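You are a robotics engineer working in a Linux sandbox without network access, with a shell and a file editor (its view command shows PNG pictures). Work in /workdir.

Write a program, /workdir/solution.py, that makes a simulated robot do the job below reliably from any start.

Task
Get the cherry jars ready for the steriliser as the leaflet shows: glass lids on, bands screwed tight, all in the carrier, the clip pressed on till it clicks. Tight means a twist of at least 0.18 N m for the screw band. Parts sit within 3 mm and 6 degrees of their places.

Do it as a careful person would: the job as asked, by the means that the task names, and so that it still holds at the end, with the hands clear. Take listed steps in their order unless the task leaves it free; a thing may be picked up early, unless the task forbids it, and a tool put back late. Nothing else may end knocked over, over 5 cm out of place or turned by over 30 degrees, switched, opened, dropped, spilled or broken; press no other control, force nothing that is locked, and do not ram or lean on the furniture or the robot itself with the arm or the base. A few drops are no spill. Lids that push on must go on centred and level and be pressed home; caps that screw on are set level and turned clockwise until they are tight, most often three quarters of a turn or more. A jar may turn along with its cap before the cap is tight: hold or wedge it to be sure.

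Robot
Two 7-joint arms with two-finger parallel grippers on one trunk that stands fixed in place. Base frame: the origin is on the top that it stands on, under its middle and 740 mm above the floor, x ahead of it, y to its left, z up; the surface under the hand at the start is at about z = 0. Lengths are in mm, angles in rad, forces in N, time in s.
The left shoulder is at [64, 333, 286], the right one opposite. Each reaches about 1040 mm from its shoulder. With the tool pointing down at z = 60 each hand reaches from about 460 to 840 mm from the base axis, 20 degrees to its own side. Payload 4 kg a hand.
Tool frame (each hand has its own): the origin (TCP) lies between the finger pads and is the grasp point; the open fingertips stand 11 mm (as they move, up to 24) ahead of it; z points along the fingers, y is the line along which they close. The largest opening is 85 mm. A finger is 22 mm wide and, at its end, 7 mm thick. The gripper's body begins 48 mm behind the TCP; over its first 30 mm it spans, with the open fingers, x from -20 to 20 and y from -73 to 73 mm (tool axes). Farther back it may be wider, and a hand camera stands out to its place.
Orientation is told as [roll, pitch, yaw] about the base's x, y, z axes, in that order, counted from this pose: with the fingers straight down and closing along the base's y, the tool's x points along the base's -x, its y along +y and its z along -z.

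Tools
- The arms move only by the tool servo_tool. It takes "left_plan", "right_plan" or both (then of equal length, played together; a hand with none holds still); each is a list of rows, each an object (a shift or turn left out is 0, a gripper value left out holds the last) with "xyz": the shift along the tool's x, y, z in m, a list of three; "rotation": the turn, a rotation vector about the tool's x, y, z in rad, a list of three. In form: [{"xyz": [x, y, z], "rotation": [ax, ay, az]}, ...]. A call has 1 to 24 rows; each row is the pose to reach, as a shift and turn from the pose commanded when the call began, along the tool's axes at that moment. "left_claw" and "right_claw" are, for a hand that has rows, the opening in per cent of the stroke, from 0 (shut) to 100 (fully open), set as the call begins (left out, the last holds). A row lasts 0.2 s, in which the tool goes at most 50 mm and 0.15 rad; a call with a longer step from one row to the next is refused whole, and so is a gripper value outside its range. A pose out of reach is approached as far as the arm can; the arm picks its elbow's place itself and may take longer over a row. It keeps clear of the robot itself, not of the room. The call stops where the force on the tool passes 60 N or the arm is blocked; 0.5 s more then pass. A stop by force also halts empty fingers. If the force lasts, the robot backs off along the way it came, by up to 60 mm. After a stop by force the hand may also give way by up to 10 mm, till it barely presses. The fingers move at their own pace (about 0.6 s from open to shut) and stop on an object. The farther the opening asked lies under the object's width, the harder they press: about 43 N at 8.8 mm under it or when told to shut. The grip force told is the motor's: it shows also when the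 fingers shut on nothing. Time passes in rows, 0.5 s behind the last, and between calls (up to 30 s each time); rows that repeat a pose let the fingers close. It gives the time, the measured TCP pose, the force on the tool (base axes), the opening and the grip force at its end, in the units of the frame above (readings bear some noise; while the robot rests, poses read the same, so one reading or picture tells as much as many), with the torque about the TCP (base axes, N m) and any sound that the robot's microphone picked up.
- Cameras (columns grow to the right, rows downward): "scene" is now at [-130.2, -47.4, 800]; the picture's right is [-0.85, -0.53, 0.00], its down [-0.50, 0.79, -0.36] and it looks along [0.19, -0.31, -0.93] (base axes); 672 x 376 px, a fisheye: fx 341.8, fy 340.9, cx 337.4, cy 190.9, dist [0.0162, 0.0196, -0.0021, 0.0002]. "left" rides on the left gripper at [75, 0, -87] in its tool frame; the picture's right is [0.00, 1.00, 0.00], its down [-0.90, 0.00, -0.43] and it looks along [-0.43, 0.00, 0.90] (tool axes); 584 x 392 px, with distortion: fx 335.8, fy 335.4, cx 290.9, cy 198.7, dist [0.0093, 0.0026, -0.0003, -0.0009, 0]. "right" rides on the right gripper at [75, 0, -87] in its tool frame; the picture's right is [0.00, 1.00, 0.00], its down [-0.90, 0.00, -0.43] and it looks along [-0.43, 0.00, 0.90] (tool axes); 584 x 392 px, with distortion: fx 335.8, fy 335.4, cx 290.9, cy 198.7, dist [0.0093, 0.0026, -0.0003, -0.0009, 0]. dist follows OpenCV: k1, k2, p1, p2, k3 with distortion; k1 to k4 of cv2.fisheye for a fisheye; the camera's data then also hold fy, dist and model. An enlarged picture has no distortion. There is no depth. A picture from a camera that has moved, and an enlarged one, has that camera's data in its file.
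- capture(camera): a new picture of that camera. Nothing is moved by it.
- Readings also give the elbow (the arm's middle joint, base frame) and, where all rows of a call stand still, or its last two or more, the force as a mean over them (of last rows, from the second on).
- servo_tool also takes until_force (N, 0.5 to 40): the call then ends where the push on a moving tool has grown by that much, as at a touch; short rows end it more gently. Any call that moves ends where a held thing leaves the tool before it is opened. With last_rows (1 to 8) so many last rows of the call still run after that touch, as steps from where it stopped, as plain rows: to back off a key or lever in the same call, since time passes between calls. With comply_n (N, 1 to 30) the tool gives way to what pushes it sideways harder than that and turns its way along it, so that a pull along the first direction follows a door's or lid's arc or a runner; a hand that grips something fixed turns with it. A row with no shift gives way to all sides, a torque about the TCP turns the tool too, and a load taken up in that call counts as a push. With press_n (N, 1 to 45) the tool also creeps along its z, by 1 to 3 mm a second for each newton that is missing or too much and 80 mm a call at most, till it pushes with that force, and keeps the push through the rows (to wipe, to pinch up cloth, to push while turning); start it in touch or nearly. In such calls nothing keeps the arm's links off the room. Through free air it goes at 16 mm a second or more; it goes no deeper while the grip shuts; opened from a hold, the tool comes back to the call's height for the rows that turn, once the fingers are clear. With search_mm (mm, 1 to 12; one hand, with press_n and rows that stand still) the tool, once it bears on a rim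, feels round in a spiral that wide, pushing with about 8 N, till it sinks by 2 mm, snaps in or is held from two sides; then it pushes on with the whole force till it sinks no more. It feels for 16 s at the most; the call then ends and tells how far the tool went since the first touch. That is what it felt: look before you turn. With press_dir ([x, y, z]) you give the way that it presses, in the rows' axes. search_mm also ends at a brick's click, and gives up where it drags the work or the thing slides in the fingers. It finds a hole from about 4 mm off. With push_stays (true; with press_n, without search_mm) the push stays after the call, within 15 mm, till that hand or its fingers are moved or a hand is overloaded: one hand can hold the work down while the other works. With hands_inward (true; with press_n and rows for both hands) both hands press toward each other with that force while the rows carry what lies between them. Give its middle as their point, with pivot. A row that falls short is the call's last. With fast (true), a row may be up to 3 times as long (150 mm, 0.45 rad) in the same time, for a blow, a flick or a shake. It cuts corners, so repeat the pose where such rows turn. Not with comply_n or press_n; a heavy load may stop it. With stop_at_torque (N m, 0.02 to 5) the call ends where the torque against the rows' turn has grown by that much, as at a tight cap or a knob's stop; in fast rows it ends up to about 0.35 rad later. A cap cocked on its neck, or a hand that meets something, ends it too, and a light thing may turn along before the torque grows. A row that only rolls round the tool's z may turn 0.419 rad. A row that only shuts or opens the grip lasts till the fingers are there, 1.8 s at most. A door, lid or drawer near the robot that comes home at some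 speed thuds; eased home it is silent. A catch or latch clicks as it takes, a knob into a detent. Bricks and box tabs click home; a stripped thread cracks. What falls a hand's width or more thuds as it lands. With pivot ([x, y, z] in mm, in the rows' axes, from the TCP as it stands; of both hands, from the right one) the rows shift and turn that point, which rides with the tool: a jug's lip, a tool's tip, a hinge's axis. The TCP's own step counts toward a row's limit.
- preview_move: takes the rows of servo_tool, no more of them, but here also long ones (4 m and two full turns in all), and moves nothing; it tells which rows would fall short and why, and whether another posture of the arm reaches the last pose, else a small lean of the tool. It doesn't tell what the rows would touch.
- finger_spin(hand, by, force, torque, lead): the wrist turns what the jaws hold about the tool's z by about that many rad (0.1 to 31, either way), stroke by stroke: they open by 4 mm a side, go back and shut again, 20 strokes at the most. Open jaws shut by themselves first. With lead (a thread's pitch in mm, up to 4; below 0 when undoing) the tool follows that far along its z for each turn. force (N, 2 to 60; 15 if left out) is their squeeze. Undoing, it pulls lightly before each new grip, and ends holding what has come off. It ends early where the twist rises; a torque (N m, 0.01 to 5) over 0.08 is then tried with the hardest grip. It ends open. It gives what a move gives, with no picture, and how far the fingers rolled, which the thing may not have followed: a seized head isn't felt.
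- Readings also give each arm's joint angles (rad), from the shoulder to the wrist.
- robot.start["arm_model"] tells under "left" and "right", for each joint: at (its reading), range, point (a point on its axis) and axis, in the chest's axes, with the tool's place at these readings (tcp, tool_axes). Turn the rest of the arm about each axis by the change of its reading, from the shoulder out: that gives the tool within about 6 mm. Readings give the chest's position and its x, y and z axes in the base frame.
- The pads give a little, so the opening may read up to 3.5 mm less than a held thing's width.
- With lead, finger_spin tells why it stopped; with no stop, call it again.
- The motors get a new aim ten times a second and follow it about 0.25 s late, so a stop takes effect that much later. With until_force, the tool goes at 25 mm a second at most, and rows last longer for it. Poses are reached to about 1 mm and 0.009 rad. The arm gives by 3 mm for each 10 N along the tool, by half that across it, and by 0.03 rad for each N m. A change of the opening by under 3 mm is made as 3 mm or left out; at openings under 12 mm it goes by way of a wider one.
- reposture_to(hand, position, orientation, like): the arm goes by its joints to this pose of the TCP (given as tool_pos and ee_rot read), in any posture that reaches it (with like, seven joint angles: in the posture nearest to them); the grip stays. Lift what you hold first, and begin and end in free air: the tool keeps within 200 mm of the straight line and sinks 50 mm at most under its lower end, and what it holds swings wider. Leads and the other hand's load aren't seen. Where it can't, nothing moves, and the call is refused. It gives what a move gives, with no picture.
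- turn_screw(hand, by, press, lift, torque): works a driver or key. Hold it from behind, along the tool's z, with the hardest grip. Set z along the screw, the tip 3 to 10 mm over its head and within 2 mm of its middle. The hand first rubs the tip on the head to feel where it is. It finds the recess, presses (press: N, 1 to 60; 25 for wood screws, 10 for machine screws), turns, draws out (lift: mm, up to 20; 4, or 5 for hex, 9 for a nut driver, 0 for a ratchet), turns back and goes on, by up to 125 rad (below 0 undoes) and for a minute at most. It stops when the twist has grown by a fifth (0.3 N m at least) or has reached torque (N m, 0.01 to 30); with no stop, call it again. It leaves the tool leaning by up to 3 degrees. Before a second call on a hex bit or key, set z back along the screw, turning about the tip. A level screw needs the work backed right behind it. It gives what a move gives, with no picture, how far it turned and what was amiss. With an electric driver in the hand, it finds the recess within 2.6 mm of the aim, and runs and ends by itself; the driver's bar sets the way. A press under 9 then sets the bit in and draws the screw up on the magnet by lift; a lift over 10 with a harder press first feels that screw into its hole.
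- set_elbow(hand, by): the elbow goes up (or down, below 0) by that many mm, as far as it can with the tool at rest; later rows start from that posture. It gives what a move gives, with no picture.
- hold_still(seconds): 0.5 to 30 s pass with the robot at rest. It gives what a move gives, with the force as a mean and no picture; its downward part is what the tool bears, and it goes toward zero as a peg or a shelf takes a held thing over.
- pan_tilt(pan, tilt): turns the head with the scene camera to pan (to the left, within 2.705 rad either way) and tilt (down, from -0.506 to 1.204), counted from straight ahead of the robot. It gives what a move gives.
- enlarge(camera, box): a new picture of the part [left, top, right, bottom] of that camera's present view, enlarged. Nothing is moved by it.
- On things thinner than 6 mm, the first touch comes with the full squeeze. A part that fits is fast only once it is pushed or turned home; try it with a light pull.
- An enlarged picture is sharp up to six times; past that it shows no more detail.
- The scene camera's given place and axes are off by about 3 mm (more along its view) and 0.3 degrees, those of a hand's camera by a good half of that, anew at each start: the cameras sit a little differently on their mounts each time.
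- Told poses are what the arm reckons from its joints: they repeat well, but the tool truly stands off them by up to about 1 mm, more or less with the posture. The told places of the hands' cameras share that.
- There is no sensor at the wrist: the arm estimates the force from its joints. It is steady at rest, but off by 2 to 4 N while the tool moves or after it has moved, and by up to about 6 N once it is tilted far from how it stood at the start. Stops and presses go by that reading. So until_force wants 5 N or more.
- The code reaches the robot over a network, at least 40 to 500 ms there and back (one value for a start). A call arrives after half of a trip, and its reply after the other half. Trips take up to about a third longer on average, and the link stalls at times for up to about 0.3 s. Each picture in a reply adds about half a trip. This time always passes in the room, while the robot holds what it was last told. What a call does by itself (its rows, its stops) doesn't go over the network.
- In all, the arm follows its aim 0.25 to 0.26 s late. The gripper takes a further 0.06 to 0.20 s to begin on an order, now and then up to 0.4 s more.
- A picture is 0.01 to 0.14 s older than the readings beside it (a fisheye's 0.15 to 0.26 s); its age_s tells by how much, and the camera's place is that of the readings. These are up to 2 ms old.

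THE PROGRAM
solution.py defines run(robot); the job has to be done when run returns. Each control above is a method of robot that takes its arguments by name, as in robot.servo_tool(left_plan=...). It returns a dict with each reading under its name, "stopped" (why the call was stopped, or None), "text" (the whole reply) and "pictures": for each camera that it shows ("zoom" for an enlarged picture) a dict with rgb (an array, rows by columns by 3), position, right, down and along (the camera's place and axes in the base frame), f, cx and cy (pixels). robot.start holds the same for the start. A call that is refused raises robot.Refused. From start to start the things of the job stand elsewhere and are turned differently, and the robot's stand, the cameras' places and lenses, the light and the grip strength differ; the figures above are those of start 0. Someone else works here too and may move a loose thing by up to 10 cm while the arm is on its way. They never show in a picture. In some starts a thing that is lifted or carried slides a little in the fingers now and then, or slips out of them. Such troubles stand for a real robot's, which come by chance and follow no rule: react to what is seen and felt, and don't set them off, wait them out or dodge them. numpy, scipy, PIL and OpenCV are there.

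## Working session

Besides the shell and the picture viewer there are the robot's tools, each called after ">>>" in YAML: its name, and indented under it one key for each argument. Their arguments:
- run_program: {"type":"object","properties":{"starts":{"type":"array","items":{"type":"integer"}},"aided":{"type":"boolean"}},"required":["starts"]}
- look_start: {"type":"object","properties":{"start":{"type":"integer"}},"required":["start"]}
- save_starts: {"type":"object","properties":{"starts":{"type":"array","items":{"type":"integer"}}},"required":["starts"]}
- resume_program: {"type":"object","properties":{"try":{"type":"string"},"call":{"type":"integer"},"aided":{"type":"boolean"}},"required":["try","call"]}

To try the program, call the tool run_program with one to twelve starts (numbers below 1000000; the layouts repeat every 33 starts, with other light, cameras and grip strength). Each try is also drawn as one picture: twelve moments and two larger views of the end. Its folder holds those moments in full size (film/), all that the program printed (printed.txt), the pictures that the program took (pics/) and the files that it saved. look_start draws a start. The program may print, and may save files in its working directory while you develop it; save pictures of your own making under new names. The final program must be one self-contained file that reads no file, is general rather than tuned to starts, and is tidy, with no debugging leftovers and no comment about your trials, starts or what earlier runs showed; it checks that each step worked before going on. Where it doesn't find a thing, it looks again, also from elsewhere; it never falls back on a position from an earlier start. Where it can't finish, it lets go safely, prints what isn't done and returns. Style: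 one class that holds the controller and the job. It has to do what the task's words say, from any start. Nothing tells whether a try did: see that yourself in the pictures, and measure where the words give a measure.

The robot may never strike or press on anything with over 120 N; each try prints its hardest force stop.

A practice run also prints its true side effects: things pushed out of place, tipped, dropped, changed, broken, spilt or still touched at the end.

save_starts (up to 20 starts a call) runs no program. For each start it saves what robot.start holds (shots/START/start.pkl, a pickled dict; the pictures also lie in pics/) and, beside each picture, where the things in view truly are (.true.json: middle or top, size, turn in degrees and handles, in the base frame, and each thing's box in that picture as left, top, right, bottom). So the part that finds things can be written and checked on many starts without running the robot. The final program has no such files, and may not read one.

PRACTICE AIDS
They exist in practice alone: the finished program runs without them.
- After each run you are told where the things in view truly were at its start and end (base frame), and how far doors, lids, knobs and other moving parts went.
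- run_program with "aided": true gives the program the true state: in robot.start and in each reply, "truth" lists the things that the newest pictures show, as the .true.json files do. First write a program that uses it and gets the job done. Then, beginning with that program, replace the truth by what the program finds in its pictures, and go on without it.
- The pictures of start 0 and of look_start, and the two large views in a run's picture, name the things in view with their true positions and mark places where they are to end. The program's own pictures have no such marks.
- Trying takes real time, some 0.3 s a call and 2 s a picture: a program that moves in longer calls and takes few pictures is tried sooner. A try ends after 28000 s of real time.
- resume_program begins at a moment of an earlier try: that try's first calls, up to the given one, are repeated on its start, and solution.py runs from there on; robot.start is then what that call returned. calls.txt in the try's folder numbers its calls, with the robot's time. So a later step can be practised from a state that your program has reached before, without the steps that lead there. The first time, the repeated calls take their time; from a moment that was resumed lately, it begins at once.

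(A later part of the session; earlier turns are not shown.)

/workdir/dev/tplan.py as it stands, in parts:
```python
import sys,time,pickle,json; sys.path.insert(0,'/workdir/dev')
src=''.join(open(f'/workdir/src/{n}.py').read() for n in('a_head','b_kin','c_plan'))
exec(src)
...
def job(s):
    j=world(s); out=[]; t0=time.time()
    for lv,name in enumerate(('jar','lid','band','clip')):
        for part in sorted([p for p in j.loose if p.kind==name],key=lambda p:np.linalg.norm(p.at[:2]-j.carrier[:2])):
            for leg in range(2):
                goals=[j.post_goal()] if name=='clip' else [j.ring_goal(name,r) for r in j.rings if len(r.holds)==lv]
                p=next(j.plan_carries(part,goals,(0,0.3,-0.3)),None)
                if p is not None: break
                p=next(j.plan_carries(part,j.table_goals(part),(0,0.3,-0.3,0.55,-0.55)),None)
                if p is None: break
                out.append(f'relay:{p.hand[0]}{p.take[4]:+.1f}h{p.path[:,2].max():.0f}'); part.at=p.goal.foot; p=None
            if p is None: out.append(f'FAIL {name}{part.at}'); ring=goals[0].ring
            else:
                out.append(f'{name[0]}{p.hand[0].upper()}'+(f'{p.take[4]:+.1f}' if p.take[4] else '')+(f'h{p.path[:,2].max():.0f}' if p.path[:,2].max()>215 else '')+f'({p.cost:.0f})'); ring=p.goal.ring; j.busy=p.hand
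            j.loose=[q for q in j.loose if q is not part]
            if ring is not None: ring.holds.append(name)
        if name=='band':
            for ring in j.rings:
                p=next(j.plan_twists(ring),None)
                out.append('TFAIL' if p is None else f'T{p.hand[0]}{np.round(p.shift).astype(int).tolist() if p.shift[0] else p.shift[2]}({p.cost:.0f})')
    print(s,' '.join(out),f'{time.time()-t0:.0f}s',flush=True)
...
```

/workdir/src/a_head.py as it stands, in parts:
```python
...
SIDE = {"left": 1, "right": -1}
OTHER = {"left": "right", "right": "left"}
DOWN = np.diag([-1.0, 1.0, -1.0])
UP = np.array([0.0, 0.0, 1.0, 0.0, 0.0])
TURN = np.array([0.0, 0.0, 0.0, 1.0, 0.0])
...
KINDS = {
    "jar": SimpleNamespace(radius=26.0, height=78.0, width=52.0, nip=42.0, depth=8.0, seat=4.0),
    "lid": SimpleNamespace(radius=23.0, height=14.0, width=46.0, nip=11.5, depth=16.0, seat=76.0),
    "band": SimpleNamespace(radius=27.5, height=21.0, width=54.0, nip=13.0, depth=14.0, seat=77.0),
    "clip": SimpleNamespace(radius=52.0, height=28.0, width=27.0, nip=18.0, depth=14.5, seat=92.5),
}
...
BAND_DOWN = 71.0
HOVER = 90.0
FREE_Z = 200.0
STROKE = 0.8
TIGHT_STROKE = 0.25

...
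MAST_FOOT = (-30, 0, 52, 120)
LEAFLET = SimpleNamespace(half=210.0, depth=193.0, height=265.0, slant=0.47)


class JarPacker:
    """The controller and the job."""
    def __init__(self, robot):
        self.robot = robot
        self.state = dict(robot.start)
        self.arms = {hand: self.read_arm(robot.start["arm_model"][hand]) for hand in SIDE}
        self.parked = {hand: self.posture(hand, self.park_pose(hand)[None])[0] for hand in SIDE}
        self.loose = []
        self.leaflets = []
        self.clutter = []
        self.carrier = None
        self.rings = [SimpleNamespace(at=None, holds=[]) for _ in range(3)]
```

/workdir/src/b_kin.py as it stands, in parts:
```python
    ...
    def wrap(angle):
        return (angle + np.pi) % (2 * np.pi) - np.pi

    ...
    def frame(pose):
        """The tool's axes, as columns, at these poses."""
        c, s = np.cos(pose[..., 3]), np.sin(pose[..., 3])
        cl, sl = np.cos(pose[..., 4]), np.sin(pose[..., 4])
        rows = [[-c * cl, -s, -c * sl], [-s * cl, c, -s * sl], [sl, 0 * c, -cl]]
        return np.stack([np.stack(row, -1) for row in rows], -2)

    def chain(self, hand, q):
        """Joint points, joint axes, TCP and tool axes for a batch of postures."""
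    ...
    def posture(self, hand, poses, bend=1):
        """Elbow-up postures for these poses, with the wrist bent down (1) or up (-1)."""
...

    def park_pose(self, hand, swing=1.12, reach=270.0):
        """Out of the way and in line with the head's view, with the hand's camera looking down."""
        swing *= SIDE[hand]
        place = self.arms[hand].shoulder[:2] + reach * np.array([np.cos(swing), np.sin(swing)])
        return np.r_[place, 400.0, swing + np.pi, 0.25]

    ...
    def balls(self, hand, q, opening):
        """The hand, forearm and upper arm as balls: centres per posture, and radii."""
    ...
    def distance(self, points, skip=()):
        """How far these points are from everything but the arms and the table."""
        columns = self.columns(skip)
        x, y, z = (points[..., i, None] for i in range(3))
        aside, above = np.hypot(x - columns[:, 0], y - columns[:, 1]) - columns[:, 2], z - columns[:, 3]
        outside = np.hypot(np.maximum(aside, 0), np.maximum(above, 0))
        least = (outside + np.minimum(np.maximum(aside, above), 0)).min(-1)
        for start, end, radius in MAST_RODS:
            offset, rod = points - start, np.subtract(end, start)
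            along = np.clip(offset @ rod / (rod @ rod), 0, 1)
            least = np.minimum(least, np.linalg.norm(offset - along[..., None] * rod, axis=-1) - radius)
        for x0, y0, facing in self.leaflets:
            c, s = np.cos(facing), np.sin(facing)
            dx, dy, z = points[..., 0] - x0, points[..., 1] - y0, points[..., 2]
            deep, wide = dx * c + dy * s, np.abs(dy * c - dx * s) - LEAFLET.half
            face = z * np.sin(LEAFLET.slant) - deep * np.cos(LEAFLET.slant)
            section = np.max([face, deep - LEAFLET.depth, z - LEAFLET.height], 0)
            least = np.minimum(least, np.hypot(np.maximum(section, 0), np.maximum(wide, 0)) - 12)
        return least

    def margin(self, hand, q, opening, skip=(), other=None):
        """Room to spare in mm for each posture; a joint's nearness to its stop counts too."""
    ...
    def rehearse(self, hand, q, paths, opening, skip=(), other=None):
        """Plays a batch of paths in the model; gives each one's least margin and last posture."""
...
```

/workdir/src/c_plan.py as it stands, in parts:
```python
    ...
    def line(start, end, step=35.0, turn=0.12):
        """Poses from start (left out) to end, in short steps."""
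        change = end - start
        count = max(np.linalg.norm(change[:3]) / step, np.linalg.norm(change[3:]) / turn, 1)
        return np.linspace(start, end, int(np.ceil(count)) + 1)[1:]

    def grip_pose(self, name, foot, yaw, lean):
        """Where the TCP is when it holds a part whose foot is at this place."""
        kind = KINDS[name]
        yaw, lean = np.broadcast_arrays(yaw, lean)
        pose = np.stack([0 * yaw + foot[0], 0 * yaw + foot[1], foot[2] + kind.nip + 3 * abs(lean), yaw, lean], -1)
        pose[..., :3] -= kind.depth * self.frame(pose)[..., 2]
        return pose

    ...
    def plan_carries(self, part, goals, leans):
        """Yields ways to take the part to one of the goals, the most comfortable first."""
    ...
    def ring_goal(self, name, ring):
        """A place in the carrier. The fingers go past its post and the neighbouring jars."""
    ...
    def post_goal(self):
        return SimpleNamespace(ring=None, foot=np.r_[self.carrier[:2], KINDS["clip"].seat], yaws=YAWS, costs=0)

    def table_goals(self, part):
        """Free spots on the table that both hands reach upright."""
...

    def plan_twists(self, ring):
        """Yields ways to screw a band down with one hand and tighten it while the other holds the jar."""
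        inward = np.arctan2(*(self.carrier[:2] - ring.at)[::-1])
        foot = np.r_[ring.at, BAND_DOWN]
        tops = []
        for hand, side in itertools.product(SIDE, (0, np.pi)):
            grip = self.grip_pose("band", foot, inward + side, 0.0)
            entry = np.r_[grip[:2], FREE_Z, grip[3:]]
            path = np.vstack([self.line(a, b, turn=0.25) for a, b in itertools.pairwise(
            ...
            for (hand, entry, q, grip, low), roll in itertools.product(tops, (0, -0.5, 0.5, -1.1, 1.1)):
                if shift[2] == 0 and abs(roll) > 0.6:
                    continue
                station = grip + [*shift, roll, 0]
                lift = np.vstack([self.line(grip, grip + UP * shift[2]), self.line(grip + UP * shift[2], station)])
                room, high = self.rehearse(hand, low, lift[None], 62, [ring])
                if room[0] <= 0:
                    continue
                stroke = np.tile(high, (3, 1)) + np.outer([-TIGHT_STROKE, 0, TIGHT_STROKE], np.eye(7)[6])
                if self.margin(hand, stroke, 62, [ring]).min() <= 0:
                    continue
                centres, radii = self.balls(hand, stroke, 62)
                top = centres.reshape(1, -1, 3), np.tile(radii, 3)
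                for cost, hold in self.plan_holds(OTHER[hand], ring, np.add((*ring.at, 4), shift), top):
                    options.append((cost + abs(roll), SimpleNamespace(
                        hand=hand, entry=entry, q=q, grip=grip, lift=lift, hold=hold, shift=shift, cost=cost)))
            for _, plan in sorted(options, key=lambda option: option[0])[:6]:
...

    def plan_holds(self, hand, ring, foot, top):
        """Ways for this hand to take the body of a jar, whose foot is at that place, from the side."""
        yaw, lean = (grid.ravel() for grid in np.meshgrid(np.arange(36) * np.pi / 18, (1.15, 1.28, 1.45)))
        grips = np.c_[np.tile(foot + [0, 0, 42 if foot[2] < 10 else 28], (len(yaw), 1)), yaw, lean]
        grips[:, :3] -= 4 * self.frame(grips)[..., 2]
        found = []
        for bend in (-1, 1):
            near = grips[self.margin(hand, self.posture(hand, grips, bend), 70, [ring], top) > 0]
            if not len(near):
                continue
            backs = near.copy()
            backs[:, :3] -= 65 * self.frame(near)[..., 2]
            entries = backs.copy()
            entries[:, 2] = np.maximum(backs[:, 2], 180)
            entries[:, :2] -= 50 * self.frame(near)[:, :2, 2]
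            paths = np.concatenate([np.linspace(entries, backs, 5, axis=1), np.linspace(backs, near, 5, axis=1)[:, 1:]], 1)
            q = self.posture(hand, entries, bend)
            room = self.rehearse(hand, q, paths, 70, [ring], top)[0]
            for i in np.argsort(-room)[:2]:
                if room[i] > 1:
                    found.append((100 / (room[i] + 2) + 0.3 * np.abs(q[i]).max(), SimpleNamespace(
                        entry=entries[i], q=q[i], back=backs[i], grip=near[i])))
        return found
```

View /workdir/dev/t.jpg

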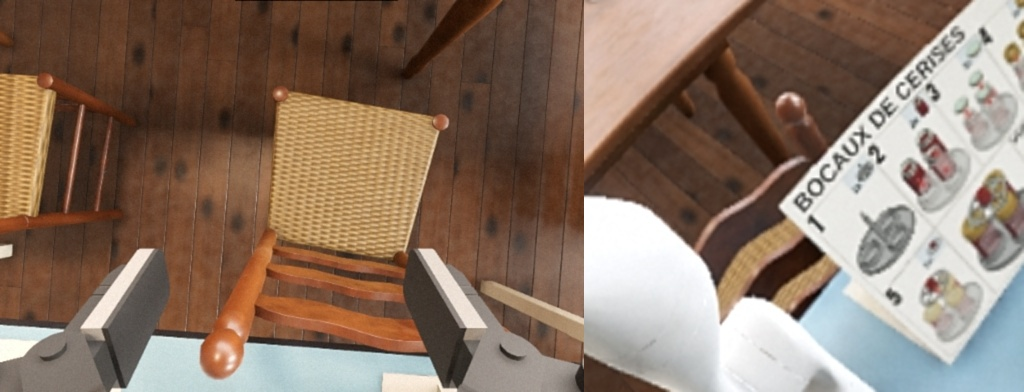

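```bash
cd /workdir && python - <<'E'
import re
s=open('src/b_kin.py').read()
s=s.replace("def park_pose(self, hand, swing=1.12, reach=270.0):","def park_pose(self, hand, swing=1.12, reach=400.0):").replace("np.r_[place, 400.0, swing + np.pi, 0.25]","np.r_[place, 430.0, swing + np.pi, 0.0]")
s=s.replace("""            least = np.minimum(least, np.hypot(np.maximum(section, 0), np.maximum(wide, 0)) - 12)
""","""            beyond = np.maximum(LEAFLET.depth + 10 - deep, z - FURNITURE_TOP)
            least = np.min([least, np.hypot(np.maximum(section, 0), np.maximum(wide, 0)) - 12, beyond], 0)
""")
open('src/b_kin.py','w').write(s)
s=open('src/a_head.py').read()
s=s.replace("slant=0.47)\n","slant=0.47)\nFURNITURE_TOP = 300.0\n").replace("STROKE = 0.8\nTIGHT_STROKE","TIGHT_STROKE")
s=s.replace("        self.loose = []\n","        self.aims = {hand: self.tool(hand) for hand in SIDE}\n        self.busy = None\n        self.loose = []\n")
s=s.replace("holds=[])","holds=[], tight=False)")
open('src/a_head.py','w').write(s)
s=open('src/c_plan.py').read()
a=s.index("    def plan_twists"); b=s.index("    def plan_holds")
s=s[:a]+'''    def plan_strokes(self, ring):
        """The upright grips on a band, each with the widest range of roll that is clear."""
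        inward = np.arctan2(*(self.carrier[:2] - ring.at)[::-1])
        found = []
        for hand, side in itertools.product(SIDE, (0, np.pi)):
            for middle, half in ((0, 0.8), (0.2, 0.6), (-0.2, 0.6), (0.45, 0.4), (-0.45, 0.4), (0, 0.4),
                                 (0.7, 0.25), (-0.7, 0.25)):
                grip = self.grip_pose("band", np.r_[ring.at, BAND_DOWN], inward + side + middle, 0.0)
                entry = np.r_[grip[:2], FREE_Z, grip[3:]]
                stops = [entry, grip, grip + TURN * half, grip - TURN * half, grip]
                path = np.vstack([self.line(a, b, turn=0.25) for a, b in itertools.pairwise(stops)])
                q = self.posture(hand, entry[None])
                room, low = self.rehearse(hand, q, path[None], 62, [ring])
                if room[0] > 0:
                    found.append(SimpleNamespace(hand=hand, entry=entry, q=q[0], grip=grip, low=low, half=half))
                    break
        return found

    def plan_twists(self, ring):
        """Yields ways to screw a band down with one hand and tighten it while the other holds the jar."""
        tops = self.plan_strokes(ring)
        open_air = np.array([320.0, 0.0]) - ring.at
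        for shift in (0, 0, 0), (0, 0, 50), (0, 0, 105), (0, 0, 160), (*(open_air / 2), 160), (*open_air, 160):
            options = []
            for top, roll in itertools.product(tops, (0, -0.5, 0.5, -1.1, 1.1)):
                if shift[2] == 0 and abs(roll) + TIGHT_STROKE > top.half:
                    continue
                raised = top.grip + UP * shift[2]
                lift = np.vstack([self.line(top.grip, raised), self.line(raised, top.grip + [*shift, roll, 0])])
                room, high = self.rehearse(top.hand, top.low, lift[None], 62, [ring])
                stroke = high + np.outer([-TIGHT_STROKE, 0, TIGHT_STROKE], np.eye(7)[6])
                if min(room[0], self.margin(top.hand, stroke, 62, [ring]).min()) <= 0:
                    continue
                centres, radii = self.balls(top.hand, stroke, 62)
                swept = centres.reshape(1, -1, 3), np.tile(radii, 3)
                for cost, hold in self.plan_holds(OTHER[top.hand], ring, np.add((*ring.at, 4), shift), swept):
                    options.append((cost + abs(roll) + 4 / top.half, SimpleNamespace(
                        top=top, lift=lift, hold=hold, shift=shift, cost=cost)))
            for _, plan in sorted(options, key=lambda option: option[0])[:6]:
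                yield plan

'''+s[b:]
s+='''    def plan_route(self, hand, start, goal, other):
        """Postures to pass on a clear way through joint space, or None."""
        def clearances(firsts, seconds):
            least = np.full(len(firsts), 40.0)
            count = 3 + int(np.abs(seconds - firsts).max() / 0.12)
            for share in sorted(np.linspace(0, 1, count)[1:-1], key=lambda share: abs(share - 0.5)):
                alive = least > 0
                if not alive.any():
                    break
                q = firsts[alive] + share * (seconds - firsts)[alive]
                height = (self.chain(hand, q)[2][:, 2] - floor) / 2
                least[alive] = np.min([least[alive], self.margin(hand, q, 85, (), other), height], 0)
            return least

        floor = min(FREE_Z, *self.chain(hand, np.array([start, goal]))[2][:, 2]) - 40
        direct = clearances(start[None], goal[None])[0]
        if direct > 12:
            return [goal]
        random = np.random.default_rng(0)
        for spread in (0.25, 0.5, 0.8):
            vias = start + random.uniform(0.1, 0.9, (80, 1)) * (goal - start)
            vias += random.normal(0, spread, vias.shape) * [1, 0.5, 0.3, 0.7, 1, 1, 1] - [0, 0.15, 0, 0.15, 0, 0, 0]
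            vias = vias[self.margin(hand, vias, 85, (), other) > 15]
            if not len(vias):
                continue
            room = np.minimum(clearances(np.tile(start, (len(vias), 1)), vias),
                              clearances(vias, np.tile(goal, (len(vias), 1))))
            length = np.abs(vias - start).max(1) + np.abs(vias - goal).max(1)
            if room.max() > max(direct + 3, 0):
                return [vias[np.argmax(np.where(room > 0, np.minimum(room, 20) - 3 * length, -np.inf))], goal]
            if direct > 0:
                return [goal]
        return None

'''
open('src/c_plan.py','w').write(s)
E
cat > src/d_move.py <<'E'
    # ------------------------------------------------------------------ motion

    def call(self, control, **arguments):
        """Uses one of the robot's controls and keeps its readings."""
        reply = getattr(self.robot, control)(**arguments)
        self.state.update(reply)
        return reply

    def tool(self, hand):
        """The measured TCP and tool axes."""
        axes = Rotation.from_euler("xyz", self.state[hand + "_ee_rot"]).as_matrix() @ DOWN
        return np.array(self.state[hand + "_tool_pos"], float), axes

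    def joints(self, hand):
        return np.array(self.state[hand + "_joint angles"], float)

    def pose(self, hand, like=None):
        """The pose last commanded, with its yaw counted like that of another pose."""
        tcp, axes = self.aims[hand]
        yaw = np.arctan2(-axes[0, 1], axes[1, 1])
        if like is not None:
            yaw = like[3] + self.wrap(yaw - like[3])
        return np.r_[tcp, yaw, np.arctan2(axes[2, 0], -axes[2, 2])]

    def follow(self, hand, path, **options):
        """Plays a path. Gives the reason if it ended early, else None."""
        for first in range(0, len(path), 24):
            poses = path[first:first + 24]
            tcp, axes = self.aims[hand]
            turns = Rotation.from_matrix(axes.T @ self.frame(poses)).as_rotvec()
            rows = [{"xyz": shift.tolist(), "rotation": turn.tolist()}
                    for shift, turn in zip((poses[:, :3] - tcp) @ axes / 1000, turns)]
            reply = self.call("servo_tool", **{hand + "_plan": rows}, **options)
            ended = reply["stopped"] or ("out of reach" if "out of reach" in reply["text"] else None)
            if ended or "press_n" in options:
                self.aims[hand] = self.tool(hand)
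            else:
                self.aims[hand] = poses[-1, :3].copy(), self.frame(poses[-1])
            if ended:
                return ended
        return None

    def move(self, hand, pose, step=35.0, **options):
        """Goes straight to a pose. Gives the reason if it ended early, else None."""
        return self.follow(hand, self.line(self.pose(hand, pose), pose, step), **options)

    def roll(self, hand, angle, step=0.4, **options):
        """Turns the hand about its own axis; an angle above 0 is clockwise from behind."""
        tcp, axes = self.aims[hand]
        angles = np.linspace(0, angle, int(np.ceil(abs(angle) / step)) + 1)[1:]
        reply = self.call("servo_tool", **{hand + "_plan": [{"rotation": [0, 0, float(a)]} for a in angles]}, **options)
        exact = not (reply["stopped"] or "press_n" in options or "out of reach" in reply["text"])
        self.aims[hand] = (tcp, axes @ Rotation.from_rotvec([0, 0, angle]).as_matrix()) if exact else self.tool(hand)
        return reply["stopped"]

    def grip(self, hand, opening):
        """Sets the opening and gives the width that the fingers came to."""
        self.call("servo_tool", **{hand + "_plan": [{}], hand + "_claw": min(100.0, opening / 0.85)})
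        if np.linalg.norm(self.tool(hand)[0] - self.aims[hand][0]) > 2:
            self.aims[hand] = self.tool(hand)
        return self.state[hand + "_width"]

    def rise(self, hand, height):
        """Goes straight up to this height, if the hand is lower."""
        pose = self.pose(hand)
        if pose[2] < height - 1:
            return self.move(hand, pose + UP * (height - pose[2]), 45.0)
        return None

    def reachable(self, hand, path):
        """Asks the robot whether it can follow this path from where the hand is."""
        poses = path[np.unique(np.linspace(0, len(path) - 1, 24).round().astype(int))]
        tcp, axes = self.aims[hand]
        turns = Rotation.from_matrix(axes.T @ self.frame(poses)).as_rotvec()
        rows = [{"xyz": shift.tolist(), "rotation": turn.tolist()}
                for shift, turn in zip((poses[:, :3] - tcp) @ axes / 1000, turns)]
        return "fall short" not in self.call("preview_move", **{hand + "_plan": rows})["text"]

    def travel(self, hand, goal):
        """Takes an empty hand through free air to a posture. Tells whether it got there."""
        other = self.balls(OTHER[hand], self.joints(OTHER[hand])[None], 85)
        if np.abs(self.joints(hand) - goal).max() < 0.02:
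            return True
        for height in (FREE_Z - 25, 300, 380):
            self.rise(hand, height)
            route = self.plan_route(hand, self.joints(hand), goal, other)
            if route is not None and all(self.swing(hand, via) for via in route):
                return True
        return False

    def swing(self, hand, goal):
        """Goes straight through joint space, in pieces that the robot accepts."""
        start = self.joints(hand)
        share = np.linspace(0, 1, 9)[:, None]
        for pieces in range(1, 7):
            stops = np.linspace(start, goal, pieces + 1)
            ways = [self.chain(hand, a + share * (b - a))[2] for a, b in itertools.pairwise(stops)]
            if all(np.linalg.norm(way - way[0] - share * (way[-1] - way[0]), axis=1).max() < 150
                   and way[:, 2].min() > min(way[0, 2], way[-1, 2]) - 30 for way in ways):
                break
        for q, tcp, axes in zip(stops[1:], *self.chain(hand, stops[1:])[2:]):
            try:
                reply = self.call("reposture_to", hand=hand, position=tcp.tolist(), like=q.tolist(),
                                  orientation=Rotation.from_matrix(axes @ DOWN).as_euler("xyz").tolist())
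            except self.robot.Refused:
                return False
            self.aims[hand] = self.tool(hand) if reply["stopped"] else (tcp, axes)
            if reply["stopped"]:
                return False
        return True

    def park(self, hand):
        if np.abs(self.joints(hand) - self.parked[hand]).max() > 0.15 and not self.travel(hand, self.parked[hand]):
            raise RuntimeError(f"the {hand} arm finds no way out")

    def send(self, hand, q):
        """Parks the other arm and takes this one to a posture."""
        self.park(OTHER[hand])
        self.busy = hand
        return self.travel(hand, q)

    def picture(self, camera):
        return self.call("capture", camera=camera)["pictures"][camera]

E
cat > src/f_job.py <<'E'
    # ------------------------------------------------------------------ the job

    def run(self):
        try:
            for hand in SIDE:
                self.rise(hand, 400)
            self.survey()
            for level, name in enumerate(("jar", "lid", "band")):
                for _ in self.rings:
                    self.fetch(name, level)
            for ring in self.rings:
                self.screw(ring)
            self.fetch("clip", 3)
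            self.press_clip()
        except RuntimeError as trouble:
            print(f"Not finished: {trouble}.")
        for hand in SIDE:
            self.rise(hand, 250)

    def goals(self, name, level):
        if name == "clip":
            return [self.post_goal()]
        return [self.ring_goal(name, ring) for ring in self.rings if len(ring.holds) == level]

    def fetch(self, name, level):
        """Brings one loose part of this kind to its place."""
        for _ in range(8):
            parts = [part for part in self.loose if part.kind == name]
            if not parts:
                self.survey()
                continue
            part = min(parts, key=lambda part: np.linalg.norm(part.at[:2] - self.carrier[:2]))
            plans = itertools.chain(
                self.plan_carries(part, self.goals(name, level), (0, 0.17, -0.17, 0.33, -0.33)),
                self.plan_carries(part, self.table_goals(part), (0, 0.3, -0.3, 0.55, -0.55)))
            for plan in plans:
                whole = np.vstack([self.line(plan.entry, plan.take), plan.path, plan.put])
                if self.send(plan.hand, plan.q) and self.reachable(plan.hand, whole):
                    break
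            else:
                raise RuntimeError(f"a {name} is out of reach")
            if self.take(plan, part) and self.put(plan, part) and plan.goal.foot[2] > 0:
                self.loose = [other for other in self.loose if other is not part]
                if plan.goal.ring is not None:
                    plan.goal.ring.holds.append(name)
                return
        raise RuntimeError(f"a {name} could not be brought to its place")

    def take(self, plan, part):
        """Looks at the part once more and grips it."""
        hand, kind = plan.hand, KINDS[part.kind]
        self.move(hand, plan.take + UP * HOVER, 45.0, **{hand + "_claw": (kind.width + 20) / 0.85})
        seen = self.find_loose(self.picture(hand), part)
        if seen is None:
            self.survey()
            return False
        moved, part.at = np.linalg.norm(seen - part.at), seen
        if moved > 12:
            return False
        grip = self.grip_pose(part.kind, part.at, *plan.take[3:])
        self.move(hand, grip + UP * (HOVER - 10))
        if not self.move(hand, grip, 10.0, until_force=10) and abs(self.grip(hand, 0) - kind.width + 1) < 4:
            return True
        self.grip(hand, kind.width + 20)
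        self.rise(hand, grip[2] + HOVER)
        return False

    def put(self, plan, part):
        """Carries the gripped part to its goal and sets it down there."""
        hand, kind, goal = plan.hand, KINDS[part.kind], plan.goal
        self.rise(hand, plan.take[2] + 15)
        if self.follow(hand, plan.path[plan.path[:, 2] > plan.take[2] + 15]):
            self.grip(hand, kind.width + 20)
            self.survey()
            return False
        picture = self.picture(hand)
        held = self.find_held(picture, hand, part.kind)
        target = self.find_goal(picture, goal, part.kind)
        pose = self.pose(hand)
        pose[:3] = self.tool(hand)[0] + target - held
        self.move(hand, np.r_[pose[:2], self.pose(hand)[2] - 10, pose[3:]])
        clear = 36 if part.kind == "jar" else 32 if part.kind == "clip" else 20
        self.move(hand, pose + UP * clear, 20.0)
        self.move(hand, pose - UP * 4, 5.0, until_force=8)
        high = self.tool(hand)[0][2] - pose[2]
        self.grip(hand, kind.width + 12)
        self.rise(hand, pose[2] + HOVER)
        part.at = target
        return self.check_put(self.picture(hand), goal, part.kind, high)

    def screw(self, ring):
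        """Runs a band down its thread, then tightens it while the other hand holds the jar."""
        for plan in self.plan_twists(ring):
            top = plan.top
            if self.send(top.hand, top.q):
                break
        else:
            raise RuntimeError("a band is out of reach")
        hand, helper, hold = top.hand, OTHER[top.hand], plan.hold
        seen = self.find_top(self.picture(hand), ring)
        offset = np.r_[seen[:2] - ring.at, 0, 0, 0]
        grip = top.grip + offset
        self.move(hand, grip + UP * 40, **{hand + "_claw": 64 / 0.85})
        self.move(hand, grip + UP * 5, 10.0, until_force=10)
        self.roll(hand, -top.half)
        strokes = int(np.ceil(11 / (2 * top.half)))
        for stroke in range(strokes):
            self.grip(hand, 0)
            self.roll(hand, 2 * top.half, 0.3, press_n=10)
            self.grip(hand, 64)
            self.move(hand, np.r_[grip[:3], self.pose(hand)[3], 0] + UP * 5 * (1 - (stroke + 1) / strokes))
            self.roll(hand, -2 * top.half if stroke < strokes - 1 else -top.half)
        self.grip(helper, 72)
        if not self.travel(helper, hold.q):
            raise RuntimeError("the second hand finds no way to a jar")
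        self.move(hand, grip)
        self.grip(hand, 0)
        self.follow(hand, plan.lift + offset)
        self.move(helper, hold.back + offset)
        self.move(helper, hold.grip + offset, 10.0, until_force=10)
        self.grip(helper, 0)
        station = plan.lift[-1] + offset
        for stroke in range(12):
            if self.roll(hand, TIGHT_STROKE * (2 if stroke else 1), 0.05, stop_at_torque=0.4):
                ring.tight = True
                break
            self.grip(hand, 64)
            self.roll(hand, -2 * TIGHT_STROKE)
            self.grip(hand, 0)
        self.grip(helper, 72)
        self.move(helper, hold.back + offset, 20.0)
        self.move(helper, hold.entry + offset)
        if plan.shift[2]:
            self.follow(hand, np.vstack([station, plan.lift[::-1] + offset])[:-1])
            self.move(hand, top.grip - UP * 4, 5.0, until_force=8)
        self.grip(hand, 64)
        self.rise(hand, FREE_Z)
        self.picture(hand)
        self.park(helper)

    def press_clip(self):
        hand = self.busy
        pose = np.r_[self.carrier[:2], 175, self.pose(hand)[3], 0]
        self.move(hand, pose, **{hand + "_claw": 0})
        self.move(hand, pose - UP * 40, 5.0, until_force=8)
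        for force in (15, 25, 35, 45):
            self.follow(hand, np.tile(self.pose(hand), (5, 1)), press_n=force)
        self.rise(hand, 220)
        self.grip(hand, 85)
        self.picture(hand)


def run(robot):
    JarPacker(robot).run()
E
cat > dev/log.py <<'E'


# ---- development logging ----
import pickle, sys, time as _time
NM={'cherry jar':'jar','glass lid':'lid','screw band':'band','spring clip':'clip'}
class Logged(JarPacker):
    def __init__(self,robot):
        self.log=open('log.txt','w'); self.n=0; self.truth=[]; self.shots=[]
        if 'arm_model' not in robot.start: robot.start['arm_model']=pickle.load(open('/workdir/shots/16/start.pkl','rb'))['arm_model']
        super().__init__(robot)
    def say(self,*a): print(*a,file=self.log,flush=True)
    def call(self,control,**a):
        f=sys._getframe(1); names=[]
        while f and len(names)<4: names.append(f.f_code.co_name); f=f.f_back
        names='<'.join(n for n in names if n not in('<genexpr>','run','<module>','_run_code','follow','move'))
        self.n+=1
        try: r=super().call(control,**a)
        except self.robot.Refused as e:
            self.say(self.n,names,control,'REFUSED',e); self.n-=0; raise
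        if r.get('truth'): self.truth=r['truth']
        h=a.get('hand') or ('left' if 'left_plan' in a else 'right' if 'right_plan' in a else None)
        ex=[l[:260] for l in r['text'].split('\n') if l and not l.startswith(('left_','right_','time','chest','head','left joints','right joints'))]
        op={k:(round(v,1) if isinstance(v,float) else v) for k,v in a.items() if not k.endswith('_plan') and k not in('hand','position','like','orientation')}
        if control=='capture':
            p=dict(r['pictures'][a['camera']]); p['rgb']=cv2.imencode('.jpg',p['rgb'],[1,96])[1]
            pickle.dump(dict(n=self.n,who=names,cam=a['camera'],pic=p,truth=r.get('truth'),s={k:v for k,v in self.state.items() if k not in('pictures','arm_model','truth','text')}),open('shots.pkl','ab'))
            self.say(self.n,names,'PIC',a['camera'])
        elif h and control!='preview_move':
            s=self.state; self.say(self.n,f"{s['time']:.0f}s",names,h[0].upper(),len(a.get(h+'_plan',[])),op,s[h+'_tool_pos'],s[h+'_ee_rot'],'F',s[h+'_force'],'Tz',s[h+'_wrist_torque'][2],'w',s[h+'_width'],ex or '')
        else: self.say(self.n,names,control,op,ex)
        return r
    def follow(self,hand,path,**o):
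        e=super().follow(hand,path,**o)
        if not e and 'press_n' not in o: self.say('   err',np.round(self.tool(hand)[0]-path[-1,:3],1))
        return e
    def tr(self,*names):
        return [(t['name'].split()[-1],t['centre'],t['yaw'],t['tilt']) for t in self.truth if NM.get(t['name']) in names]
def run(robot):
    Dev(robot).run()
E
cat > dev/aided.py <<'E'
class Dev(Logged):
    def on_table(self,p): return np.ones(len(p),bool)
    def setcar(self):
        for t in self.truth:
            if t['name']=='jar carrier':
                a=np.radians(t['yaw'])+np.pi/2
                if self.carrier is not None: a=self.carrier[2]+self.wrap(3*(a-self.carrier[2]))/3
                self.carrier=np.r_[t['centre'][:2],a]
                for k,r in enumerate(self.rings): b=a+k*2*np.pi/3; r.at=self.carrier[:2]+47.5*np.array([np.cos(b),np.sin(b)])
    def survey(self):
        T={}
        for hand in SIDE: self.park(hand)
        for c in('left','right',-1.4,0,1.4):
            if not isinstance(c,str): self.call('pan_tilt',pan=c,tilt=1.2 if c else 1.0); c='scene'
            self.truth=[]; self.picture(c)
            for t in self.truth: T[(t['name'],tuple(t['centre']))]=t
        self.truth=list(T.values()); self.setcar(); self.loose=[]; self.leaflets=[]
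        for t in self.truth:
            c=np.array(t['centre']); a=np.radians(t['yaw'])
            if t['name'] in NM and (t['foot_top_z'][0]<2 or np.linalg.norm(c[:2]-self.carrier[:2])>90): self.loose.append(SimpleNamespace(kind=NM[t['name']],at=np.r_[c[:2],0]))
            if 'leaflet' in t['name']:
                f=a+np.pi/2; self.leaflets.append((*(c[:2]-96.5*np.array([np.cos(f),np.sin(f)])),f))
        self.say('SURVEY',self.tr('jar','lid','band','clip'))
    def near(self,name,p,lim):
        L=[t for t in self.truth if NM.get(t['name'])==name]
        L=[np.r_[t['centre'][:2],t['centre'][2]-KINDS[name].height/2,t['tilt']] for t in L]
        L=[l for l in L if np.linalg.norm(l[:3]-p)<lim]
        return min(L,key=lambda l:np.linalg.norm(l[:3]-p)) if L else None
    def find_loose(self,pic,part):
        l=self.near(part.kind,part.at,130); self.say('LOOSE',part.kind,part.at,l)
        return None if l is None else np.r_[l[:2],0]
    def find_held(self,pic,hand,name):
        k=KINDS[name]; p,R=self.tool(hand); nom=p+R[:,2]*k.depth-[0,0,k.nip+3*abs(self.pose(hand)[4])]
        l=self.near(name,nom,40); self.say('HELD',name,None if l is None else (np.round((l[:3]-nom),1),l[3]))
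        return nom if l is None or np.linalg.norm(l[:3]-nom)<1.3 else l[:3]
    def find_top(self,pic,ring):
        l=self.near(ring.holds[-1],np.r_[ring.at,KINDS[ring.holds[-1]].seat],25); self.say('TOP',ring.at,l)
        return np.r_[ring.at,0] if l is None else l[:3]
    def find_goal(self,pic,goal,name):
        if goal.foot[2]==0: return goal.foot
        self.setcar()
        if name=='clip': return np.r_[self.carrier[:2],goal.foot[2]]
        if name=='jar': return np.r_[goal.ring.at,goal.foot[2]]
        return np.r_[self.find_top(pic,goal.ring)[:2],goal.foot[2]]
    def check_put(self,pic,goal,name,high):
        l=self.near(name,goal.foot,60); self.say('PUT',name,'high',round(high,1),goal.foot.round(1),l)
        return True
E
cat > dev/build.sh <<'E'
#!/bin/bash
# build.sh aided|log|final
cd /workdir
case $1 in
 aided) cat src/a_head.py src/b_kin.py src/c_plan.py src/d_move.py src/f_job.py dev/log.py dev/aided.py > solution.py;;
 log) cat src/*.py dev/log.py dev/watch.py > solution.py;;
 final) cat src/*.py > solution.py;;
esac
python -c "import ast;ast.parse(open('/workdir/solution.py').read())"
E
sed -i "s/'a_head','b_kin','c_plan'/'a_head','b_kin','c_plan','d_move'/; s/f'T{p.hand\[0\]}/f'T{p.top.hand[0]}{p.top.half}:/; s/(0,0.3,-0.3)),None)/(0,0.17,-0.17,0.33,-0.33)),None)/" dev/tplan.py
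export OMP_NUM_THREADS=1; python dev/tplan.py 19 27 7 16; bash dev/build.sh aided
```

```text
19 jR(18) jR+0.2h280(31) FAIL jar[-89. 391.   0.] lL-0.2(25) lL+0.3(32) lL-0.3(49) bR(13) bR(12) bR-0.2(29) Tr0.8:0(13) Tr0.8:105(10) Tr0.4:105(15) cR(33) 9s
27 jL(17) jL-0.2(28) relay:r+0.0h178 jL(24) lL+0.2(19) lR-0.3(57) relay:r+0.0h156 lL(19) bL(10) bR-0.3(57) bL+0.3(31) Tl0.8:0(31) Tl0.8:0(8) Tl0.4:0(12) cL(32) 6s
7 jR(19) jR-0.2(25) jL-0.3h351(38) lR(13) lR-0.2(22) lR(13) bR(11) bL(18) bL+0.3(33) Tr0.6:50(17) Tr0.8:0(9) Tl0.8:0(9) cR(35) 5s
16 jR(17) jR(15) jL(19) lL(10) lR(15) lR-0.2(21) bR(11) bR(10) bL(15) Tr0.8:0(14) Tl0.8:0(10) Tr0.8:0(9) cL(33) 5s
```

>>> run_program:
  starts: [16]
  aided: true

```text
start 16: the program ran to its end; ended at 427 s after 218 calls; force stops 0; side effects: none; picture: runs/022_start16/film.png
truly, at the start (base frame, mm): jar carrier middle [276.0, 61.0, 57.0], turned 98.0 degrees; cherry jar middle [443.0, 331.0, 39.0], turned -89.0 degrees; glass lid middle [172.0, -122.0, 7.0], turned 107.0 degrees; cherry jar middle [470.0, 167.0, 39.0], turned -63.0 degrees; glass lid middle [315.0, -317.0, 7.0], turned 79.0 degrees; cherry jar middle [270.0, 236.0, 39.0], turned -13.0 degrees; glass lid middle [529.0, -206.0, 7.0], turned 113.0 degrees; screw band middle [500.0, 70.0, 11.0], turned 111.0 degrees; screw band middle [316.0, -160.0, 11.0], turned 83.0 degrees; screw band middle [207.0, -294.0, 11.0], turned -73.0 degrees; spring clip middle [497.0, -89.0, 14.0], turned -80.0 degrees; jar leaflet middle [650.0, 119.0, 133.0], turned -82.0 degrees
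truly, at the end (base frame, mm): jar carrier middle [276.0, 61.0, 57.0], turned 98.0 degrees; cherry jar middle [306.0, 23.0, 43.0], turned -141.0 degrees; glass lid middle [306.0, 22.0, 83.0], turned 129.0 degrees; cherry jar middle [294.0, 105.0, 43.0], turned -55.0 degrees; glass lid middle [294.0, 104.0, 83.0], turned 128.0 degrees; cherry jar middle [229.0, 54.0, 43.0], turned -118.0 degrees; glass lid middle [229.0, 54.0, 83.0], turned 68.0 degrees; screw band middle [306.0, 23.0, 88.0], turned 119.0 degrees; screw band middle [229.0, 54.0, 82.0], turned -161.0 degrees; screw band middle [294.0, 105.0, 88.0], turned -35.0 degrees; spring clip middle [497.0, -89.0, 14.0], turned -80.0 degrees; knurled nut middle [155.0, 698.0, 6.0], turned -82.0 degrees; scrap dish middle [241.0, 579.0, 11.0], turned -82.0 degrees; jar leaflet middle [650.0, 119.0, 133.0], turned -82.0 degrees
Not finished: the second hand finds no way to a jar.
```

```bash
cd /workdir; ls runs/022_start16; grep -v '^   err' runs/022_start16/log.txt | cut -c1-200 | head -60
```

```text
calls.txt
film
film.png
log.txt
pics
printed.txt
shots.pkl
solution.py
1 1s rise L 1 {} [458.1, 35.6, 399.6] [0.0, 0.0, 0.0] F [-0.5, 0.1, 1.2] Tz 0.0 w 85.1 
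2 2s rise R 1 {} [362.6, -282.7, 400.2] [0.0, 0.0, 0.0] F [-2.6, -0.1, -0.2] Tz 0.06 w 85.1 
3 7s swing<travel<park L 0 {} [495.7, 437.4, 417.8] [0.0, -0.004, 2.129] F [-0.6, 0.7, 1.8] Tz 0.0 w 85.1 
4 11s swing<travel<park L 0 {} [234.2, 690.3, 430.0] [0.002, -0.004, -2.02] F [0.1, 0.1, 0.2] Tz 0.08 w 85.1 
5 20s swing<travel<park R 0 {} [234.0, -690.1, 430.1] [-0.002, 0.004, 2.026] F [-0.2, 1.2, 0.3] Tz -0.04 w 85.1 
6 picture<survey PIC left
7 picture<survey PIC right
8 survey pan_tilt {'pan': -1.4, 'tilt': 1.2} []
9 picture<survey PIC scene
10 survey pan_tilt {'pan': 0, 'tilt': 1.0} []
11 picture<survey PIC scene
12 survey pan_tilt {'pan': 1.4, 'tilt': 1.2} []
13 picture<survey PIC scene
SURVEY [('jar', [443.0, 331.0, 39.0], -89.0, 0), ('lid', [172.0, -122.0, 7.0], 107.0, 0), ('jar', [470.0, 167.0, 39.0], -63.0, 0), ('lid', [315.0, -317.0, 7.0], 79.0, 0), ('jar', [270.0, 236.0, 39.0],
14 35s swing<travel<send R 0 {} [574.7, -304.2, 330.1] [0.005, -0.002, -3.042] F [-0.2, -1.6, 1.4] Tz 0.01 w 85.1 
15 39s swing<travel<send R 0 {} [269.4, 236.0, 200.1] [0.003, -0.001, -1.833] F [1.4, -0.7, 1.7] Tz 0.02 w 85.1 
16 reachable<fetch preview_move {} ['every row is in reach']
17 40s take R 2 {'right_claw': 84.7} [269.6, 236.1, 139.3] [0.003, -0.001, -1.833] F [-0.6, -2.1, 2.8] Tz -0.01 w 72.3 
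18 picture<take<fetch PIC right
LOOSE jar [270. 236.   0.] [260. 291.   0.   0.]
19 43s rise R 1 {} [269.7, 235.9, 175.9] [0.003, 0.0, -1.833] F [-2.0, -2.1, 1.7] Tz -0.04 w 72.3 
20 45s swing<travel<send R 0 {} [470.2, 166.6, 200.2] [-0.002, -0.003, -2.091] F [-1.2, -0.4, 0.9] Tz -0.06 w 72.0 
21 reachable<fetch preview_move {} ['every row is in reach']
22 47s take R 2 {'right_claw': 84.7} [470.5, 167.7, 140.6] [0.0, -0.003, -2.089] F [-1.2, -1.0, 1.8] Tz -0.01 w 72.3 
23 picture<take<fetch PIC right
LOOSE jar [470. 167.   0.] [470. 167.   0.   0.]
24 48s take R 1 {} [470.1, 167.4, 130.3] [0.0, -0.003, -2.089] F [0.4, -1.1, 1.9] Tz -0.02 w 72.3 
25 52s take R 8 {'until_force': 10} [469.5, 167.0, 49.9] [0.0, -0.005, -2.089] F [-0.1, -0.7, 1.7] Tz -0.04 w 72.3 
26 54s grip<take<fetch R 1 {'right_claw': 0.0} [470.4, 167.0, 50.7] [-0.002, 0.002, -2.096] F [0.7, 0.6, 3.3] Tz -0.04 w 52.0 
27 56s rise R 1 {} [469.8, 166.5, 64.3] [-0.002, 0.0, -2.096] F [0.7, -1.3, -1.6] Tz -0.06 w 52.0 
28 59s put<fetch R 11 {} [293.8, 104.1, 143.8] [-0.002, -0.002, -1.956] F [-0.4, -1.1, 0.0] Tz -0.06 w 52.0 
29 picture<put<fetch PIC right
HELD jar (array([ 0.2,  0.9, -0.8]), np.float64(0.0))
30 60s put R 1 {} [293.9, 104.7, 133.8] [0.0, -0.002, -1.956] F [-0.9, -1.5, -0.1] Tz -0.1 w 52.0 
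31 62s put R 3 {} [293.7, 104.7, 89.2] [0.0, -0.002, -1.956] F [-1.1, 0.4, -0.4] Tz 0.03 w 52.0 
32 65s put R 8 {'until_force': 8} [293.8, 104.8, 54.5] [0.0, -0.002, -1.956] F [-0.8, -1.3, -0.2] Tz 0.0 w 52.0 ["stopped in row 8 (right hand): the force on the tool changed by as much as was asked; 
33 66s grip<put<fetch R 1 {'right_claw': 75.3} [293.9, 105.1, 54.8] [0.0, -0.002, -1.956] F [-0.9, -1.3, 1.9] Tz -0.04 w 64.0 
34 67s rise R 2 {} [293.6, 104.2, 144.0] [0.0, -0.002, -1.956] F [-0.3, -0.9, 1.6] Tz -0.02 w 64.0 
35 picture<put<fetch PIC right
PUT jar high 0.5 [293.8 105.    4. ] [294. 105.   4.   0.]
36 70s rise R 1 {} [293.6, 104.9, 176.1] [0.0, 0.0, -1.956] F [-0.5, -0.6, 0.8] Tz -0.01 w 64.0 
37 77s swing<travel<send R 0 {} [260.4, 290.9, 199.6] [-0.002, 0.0, 0.258] F [0.3, -2.7, -0.6] Tz -0.02 w 64.0 
38 reachable<fetch preview_move {} ['every row is in reach']
39 78s take R 2 {'right_claw': 84.7} [260.3, 290.9, 140.6] [-0.002, -0.001, 0.258] F [1.0, -0.9, 1.2] Tz -0.06 w 72.0 
40 picture<take<fetch PIC right
LOOSE jar [260. 291.   0.] [260. 291.   0.   0.]
41 80s take R 1 {} [260.7, 291.3, 130.0] [-0.002, -0.001, 0.258] F [-0.1, -0.3, 1.8] Tz -0.01 w 72.0 
42 84s take R 8 {'until_force': 10} [260.0, 290.9, 49.5] [-0.003, 0.0, 0.258] F [0.8, -0.9, 2.2] Tz 0.02 w 72.0 
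43 86s grip<take<fetch R 1 {'right_claw': 0.0} [260.0, 291.3, 50.2] [-0.002, -0.001, 0.258] F [1.1, -0.7, 2.7] Tz 0.03 w 51.2 
44 87s rise R 1 {} [259.5, 290.6, 64.6] [-0.002, 0.0, 0.258] F [0.0, -1.6, -1.1] Tz 0.04 w 51.2 
45 91s put<fetch R 12 {} [228.5, 54.2, 144.0] [-0.002, 0.002, 0.141] F [0.4, -0.1, -1.2] Tz 0.0 w 51.2 
46 picture<put<fetch PIC right
HELD jar (array([-0.5, -0.2, -0. ]), np.float64(0.0))
47 92s put R 1 {} [228.8, 54.2, 133.9] [-0.004, 0.002, 0.141] F [-0.3, 0.3, 0.1] Tz -0.04 w 51.2 
48 94s put R 3 {} [228.9, 54.6, 89.5] [-0.002, 0.002, 0.141] F [-1.4, -0.9, 1.1] Tz -0.12 w 51.2 
49 97s put R 8 {'until_force': 8} [229.4, 54.4, 54.3] [-0.004, 0.002, 0.141] F [-0.4, -0.4, 1.1] Tz -0.12 w 51.2 ["stopped in row 8 (right hand): the force on the tool changed by as much as was asked;
50 98s grip<put<fetch R 1 {'right_claw': 75.3} [229.6, 54.7, 54.6] [-0.002, 0.002, 0.141] F [-0.5, -0.6, 2.6] Tz -0.13 w 64.3 
51 99s rise R 2 {} [228.8, 53.9, 144.4] [0.007, -0.002, 0.141] F [-1.1, -1.4, 0.7] Tz -0.11 w 64.3 
52 picture<put<fetch PIC right
PUT jar high 0.3 [229.   54.4   4. ] [229.  55.   4.   0.]
```

```bash
cd /workdir; grep '^   err' runs/022_start16/log.txt | tr -d '[]' | awk '{a+=$2*$2;b+=$3*$3;c+=$4*$4;n++} END{print sqrt(a/n),sqrt(b/n),sqrt(c/n),n}'; grep -E '^(PUT|HELD)' runs/022_start16/log.txt | cut -c1-100 | tail -12; grep -v '^   err' runs/022_start16/log.txt | tail -44 | cut -c1-170 | awk 'NR<16||NR>36'
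```

```text
0.41947 0.558992 1.23357 89
HELD lid (array([-0.4, -0.9, -0.8]), np.float64(1.0))
PUT lid high 0.7 [305.2  23.6  76. ] [306.  22.  76.   0.]
HELD lid (array([-0.3, -0.4, -0.5]), np.float64(1.0))
PUT lid high 0.5 [229.   54.4  76. ] [228.  54.  76.   0.]
HELD lid (array([0.6, 0.6, 1.3]), np.float64(0.0))
PUT lid high 0.6 [293.8 105.   76. ] [294. 105.  76.   0.]
HELD band (array([-0. ,  0.4, -0.8]), np.float64(0.0))
PUT band high 0.0 [305.2  23.6  77. ] [306.   23.   77.5   0. ]
HELD band (array([0.9, 0.4, 0.6]), np.float64(0.0))
PUT band high 0.0 [229.   54.4  77. ] [229.   54.   77.5   0. ]
HELD band (array([-0.4, -0.5, -0. ]), np.float64(0.0))
PUT band high 0.1 [293.8 105.   77. ] [294.  105.   77.5   0. ]
176 340s swing<travel<send R 0 {} [488.5, -321.9, 311.7] [0.007, -0.002, 2.646] F [-0.5, -1.4, 0.4] Tz -0.11 w 66.4 
177 344s swing<travel<send R 0 {} [229.0, 54.9, 200.3] [0.004, 0.004, -2.999] F [1.1, -1.6, -0.2] Tz 0.07 w 66.4 
178 picture<screw PIC right
TOP [228.96226673  54.3892777 ] [229.   54.   77.5   0. ]
179 346s screw R 2 {'right_claw': 75.3} [229.3, 54.3, 138.0] [0.004, 0.002, -3.001] F [0.5, -1.1, 2.2] Tz 0.04 w 63.7 
180 349s screw R 4 {'until_force': 10} [229.0, 53.7, 102.8] [0.004, 0.004, -3.001] F [0.1, 0.0, 1.0] Tz -0.08 w 63.2 
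181 350s roll<screw R 2 {} [229.8, 54.1, 103.7] [0.006, 0.0, -2.199] F [0.1, 0.0, 2.2] Tz -0.07 w 63.7 
182 352s grip<screw R 1 {'right_claw': 0.0} [229.3, 54.4, 103.5] [0.005, -0.002, -2.204] F [0.2, -0.3, 1.7] Tz -0.07 w 54.4 
183 355s roll<screw R 6 {'press_n': 10} [229.3, 54.3, 102.4] [0.004, 0.004, 2.48] F [-0.4, -2.0, 8.3] Tz -0.04 w 54.4 
184 357s grip<screw R 1 {'right_claw': 75.3} [229.3, 54.2, 102.4] [0.004, 0.002, 2.48] F [0.4, -0.2, 1.0] Tz -0.07 w 64.3 
185 358s screw R 1 {} [228.2, 53.6, 98.5] [-0.005, -0.001, 2.48] F [0.9, 0.5, 2.5] Tz -0.03 w 64.3 
186 360s roll<screw R 4 {} [228.8, 53.6, 98.7] [-0.004, 0.007, -2.199] F [-1.0, 0.6, 2.1] Tz -0.07 w 64.3 
187 362s grip<screw R 1 {'right_claw': 0.0} [228.3, 53.5, 98.9] [-0.002, 0.007, -2.203] F [-0.9, 0.7, 2.3] Tz -0.06 w 54.7 
188 365s roll<screw R 6 {'press_n': 10} [228.2, 55.0, 97.8] [-0.005, 0.0, 2.485] F [0.3, -1.8, 9.9] Tz 0.02 w 54.7 
189 367s grip<screw R 1 {'right_claw': 75.3} [228.0, 54.9, 97.8] [-0.003, 0.002, 2.484] F [0.6, -1.8, 2.1] Tz 0.0 w 64.3 
211 412s roll<screw R 4 {} [230.3, 52.8, 94.6] [0.004, 0.0, -2.204] F [-0.9, -0.5, 0.6] Tz -0.04 w 63.7 
212 414s grip<screw R 1 {'right_claw': 0.0} [229.8, 53.0, 94.9] [0.007, 0.002, -2.201] F [-1.1, -0.2, 0.9] Tz -0.06 w 54.7 
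213 417s roll<screw R 6 {'press_n': 10} [229.7, 53.8, 94.5] [0.003, 0.007, 2.48] F [1.2, -1.9, 11.3] Tz 0.1 w 54.7 
214 419s grip<screw R 1 {'right_claw': 75.3} [229.4, 53.6, 94.5] [0.005, 0.007, 2.479] F [0.7, -1.6, 2.3] Tz 0.04 w 63.7 
215 421s screw R 1 {} [229.3, 52.8, 93.6] [-0.002, 0.004, 2.479] F [1.0, -0.3, 2.8] Tz 0.11 w 63.7 
216 422s roll<screw R 2 {} [228.9, 53.2, 94.0] [-0.002, -0.005, -3.003] F [0.4, 0.4, 0.6] Tz -0.05 w 63.7 
217 424s grip<screw L 1 {'left_claw': 84.7} [234.2, 690.0, 430.0] [0.0, -0.003, -2.023] F [-1.0, -0.3, 2.3] Tz -0.01 w 72.3 
218 426s rise R 4 {} [228.8, 52.7, 246.4] [-0.003, -0.002, -3.004] F [-1.2, -1.8, 0.3] Tz 0.01 w 63.7 
```

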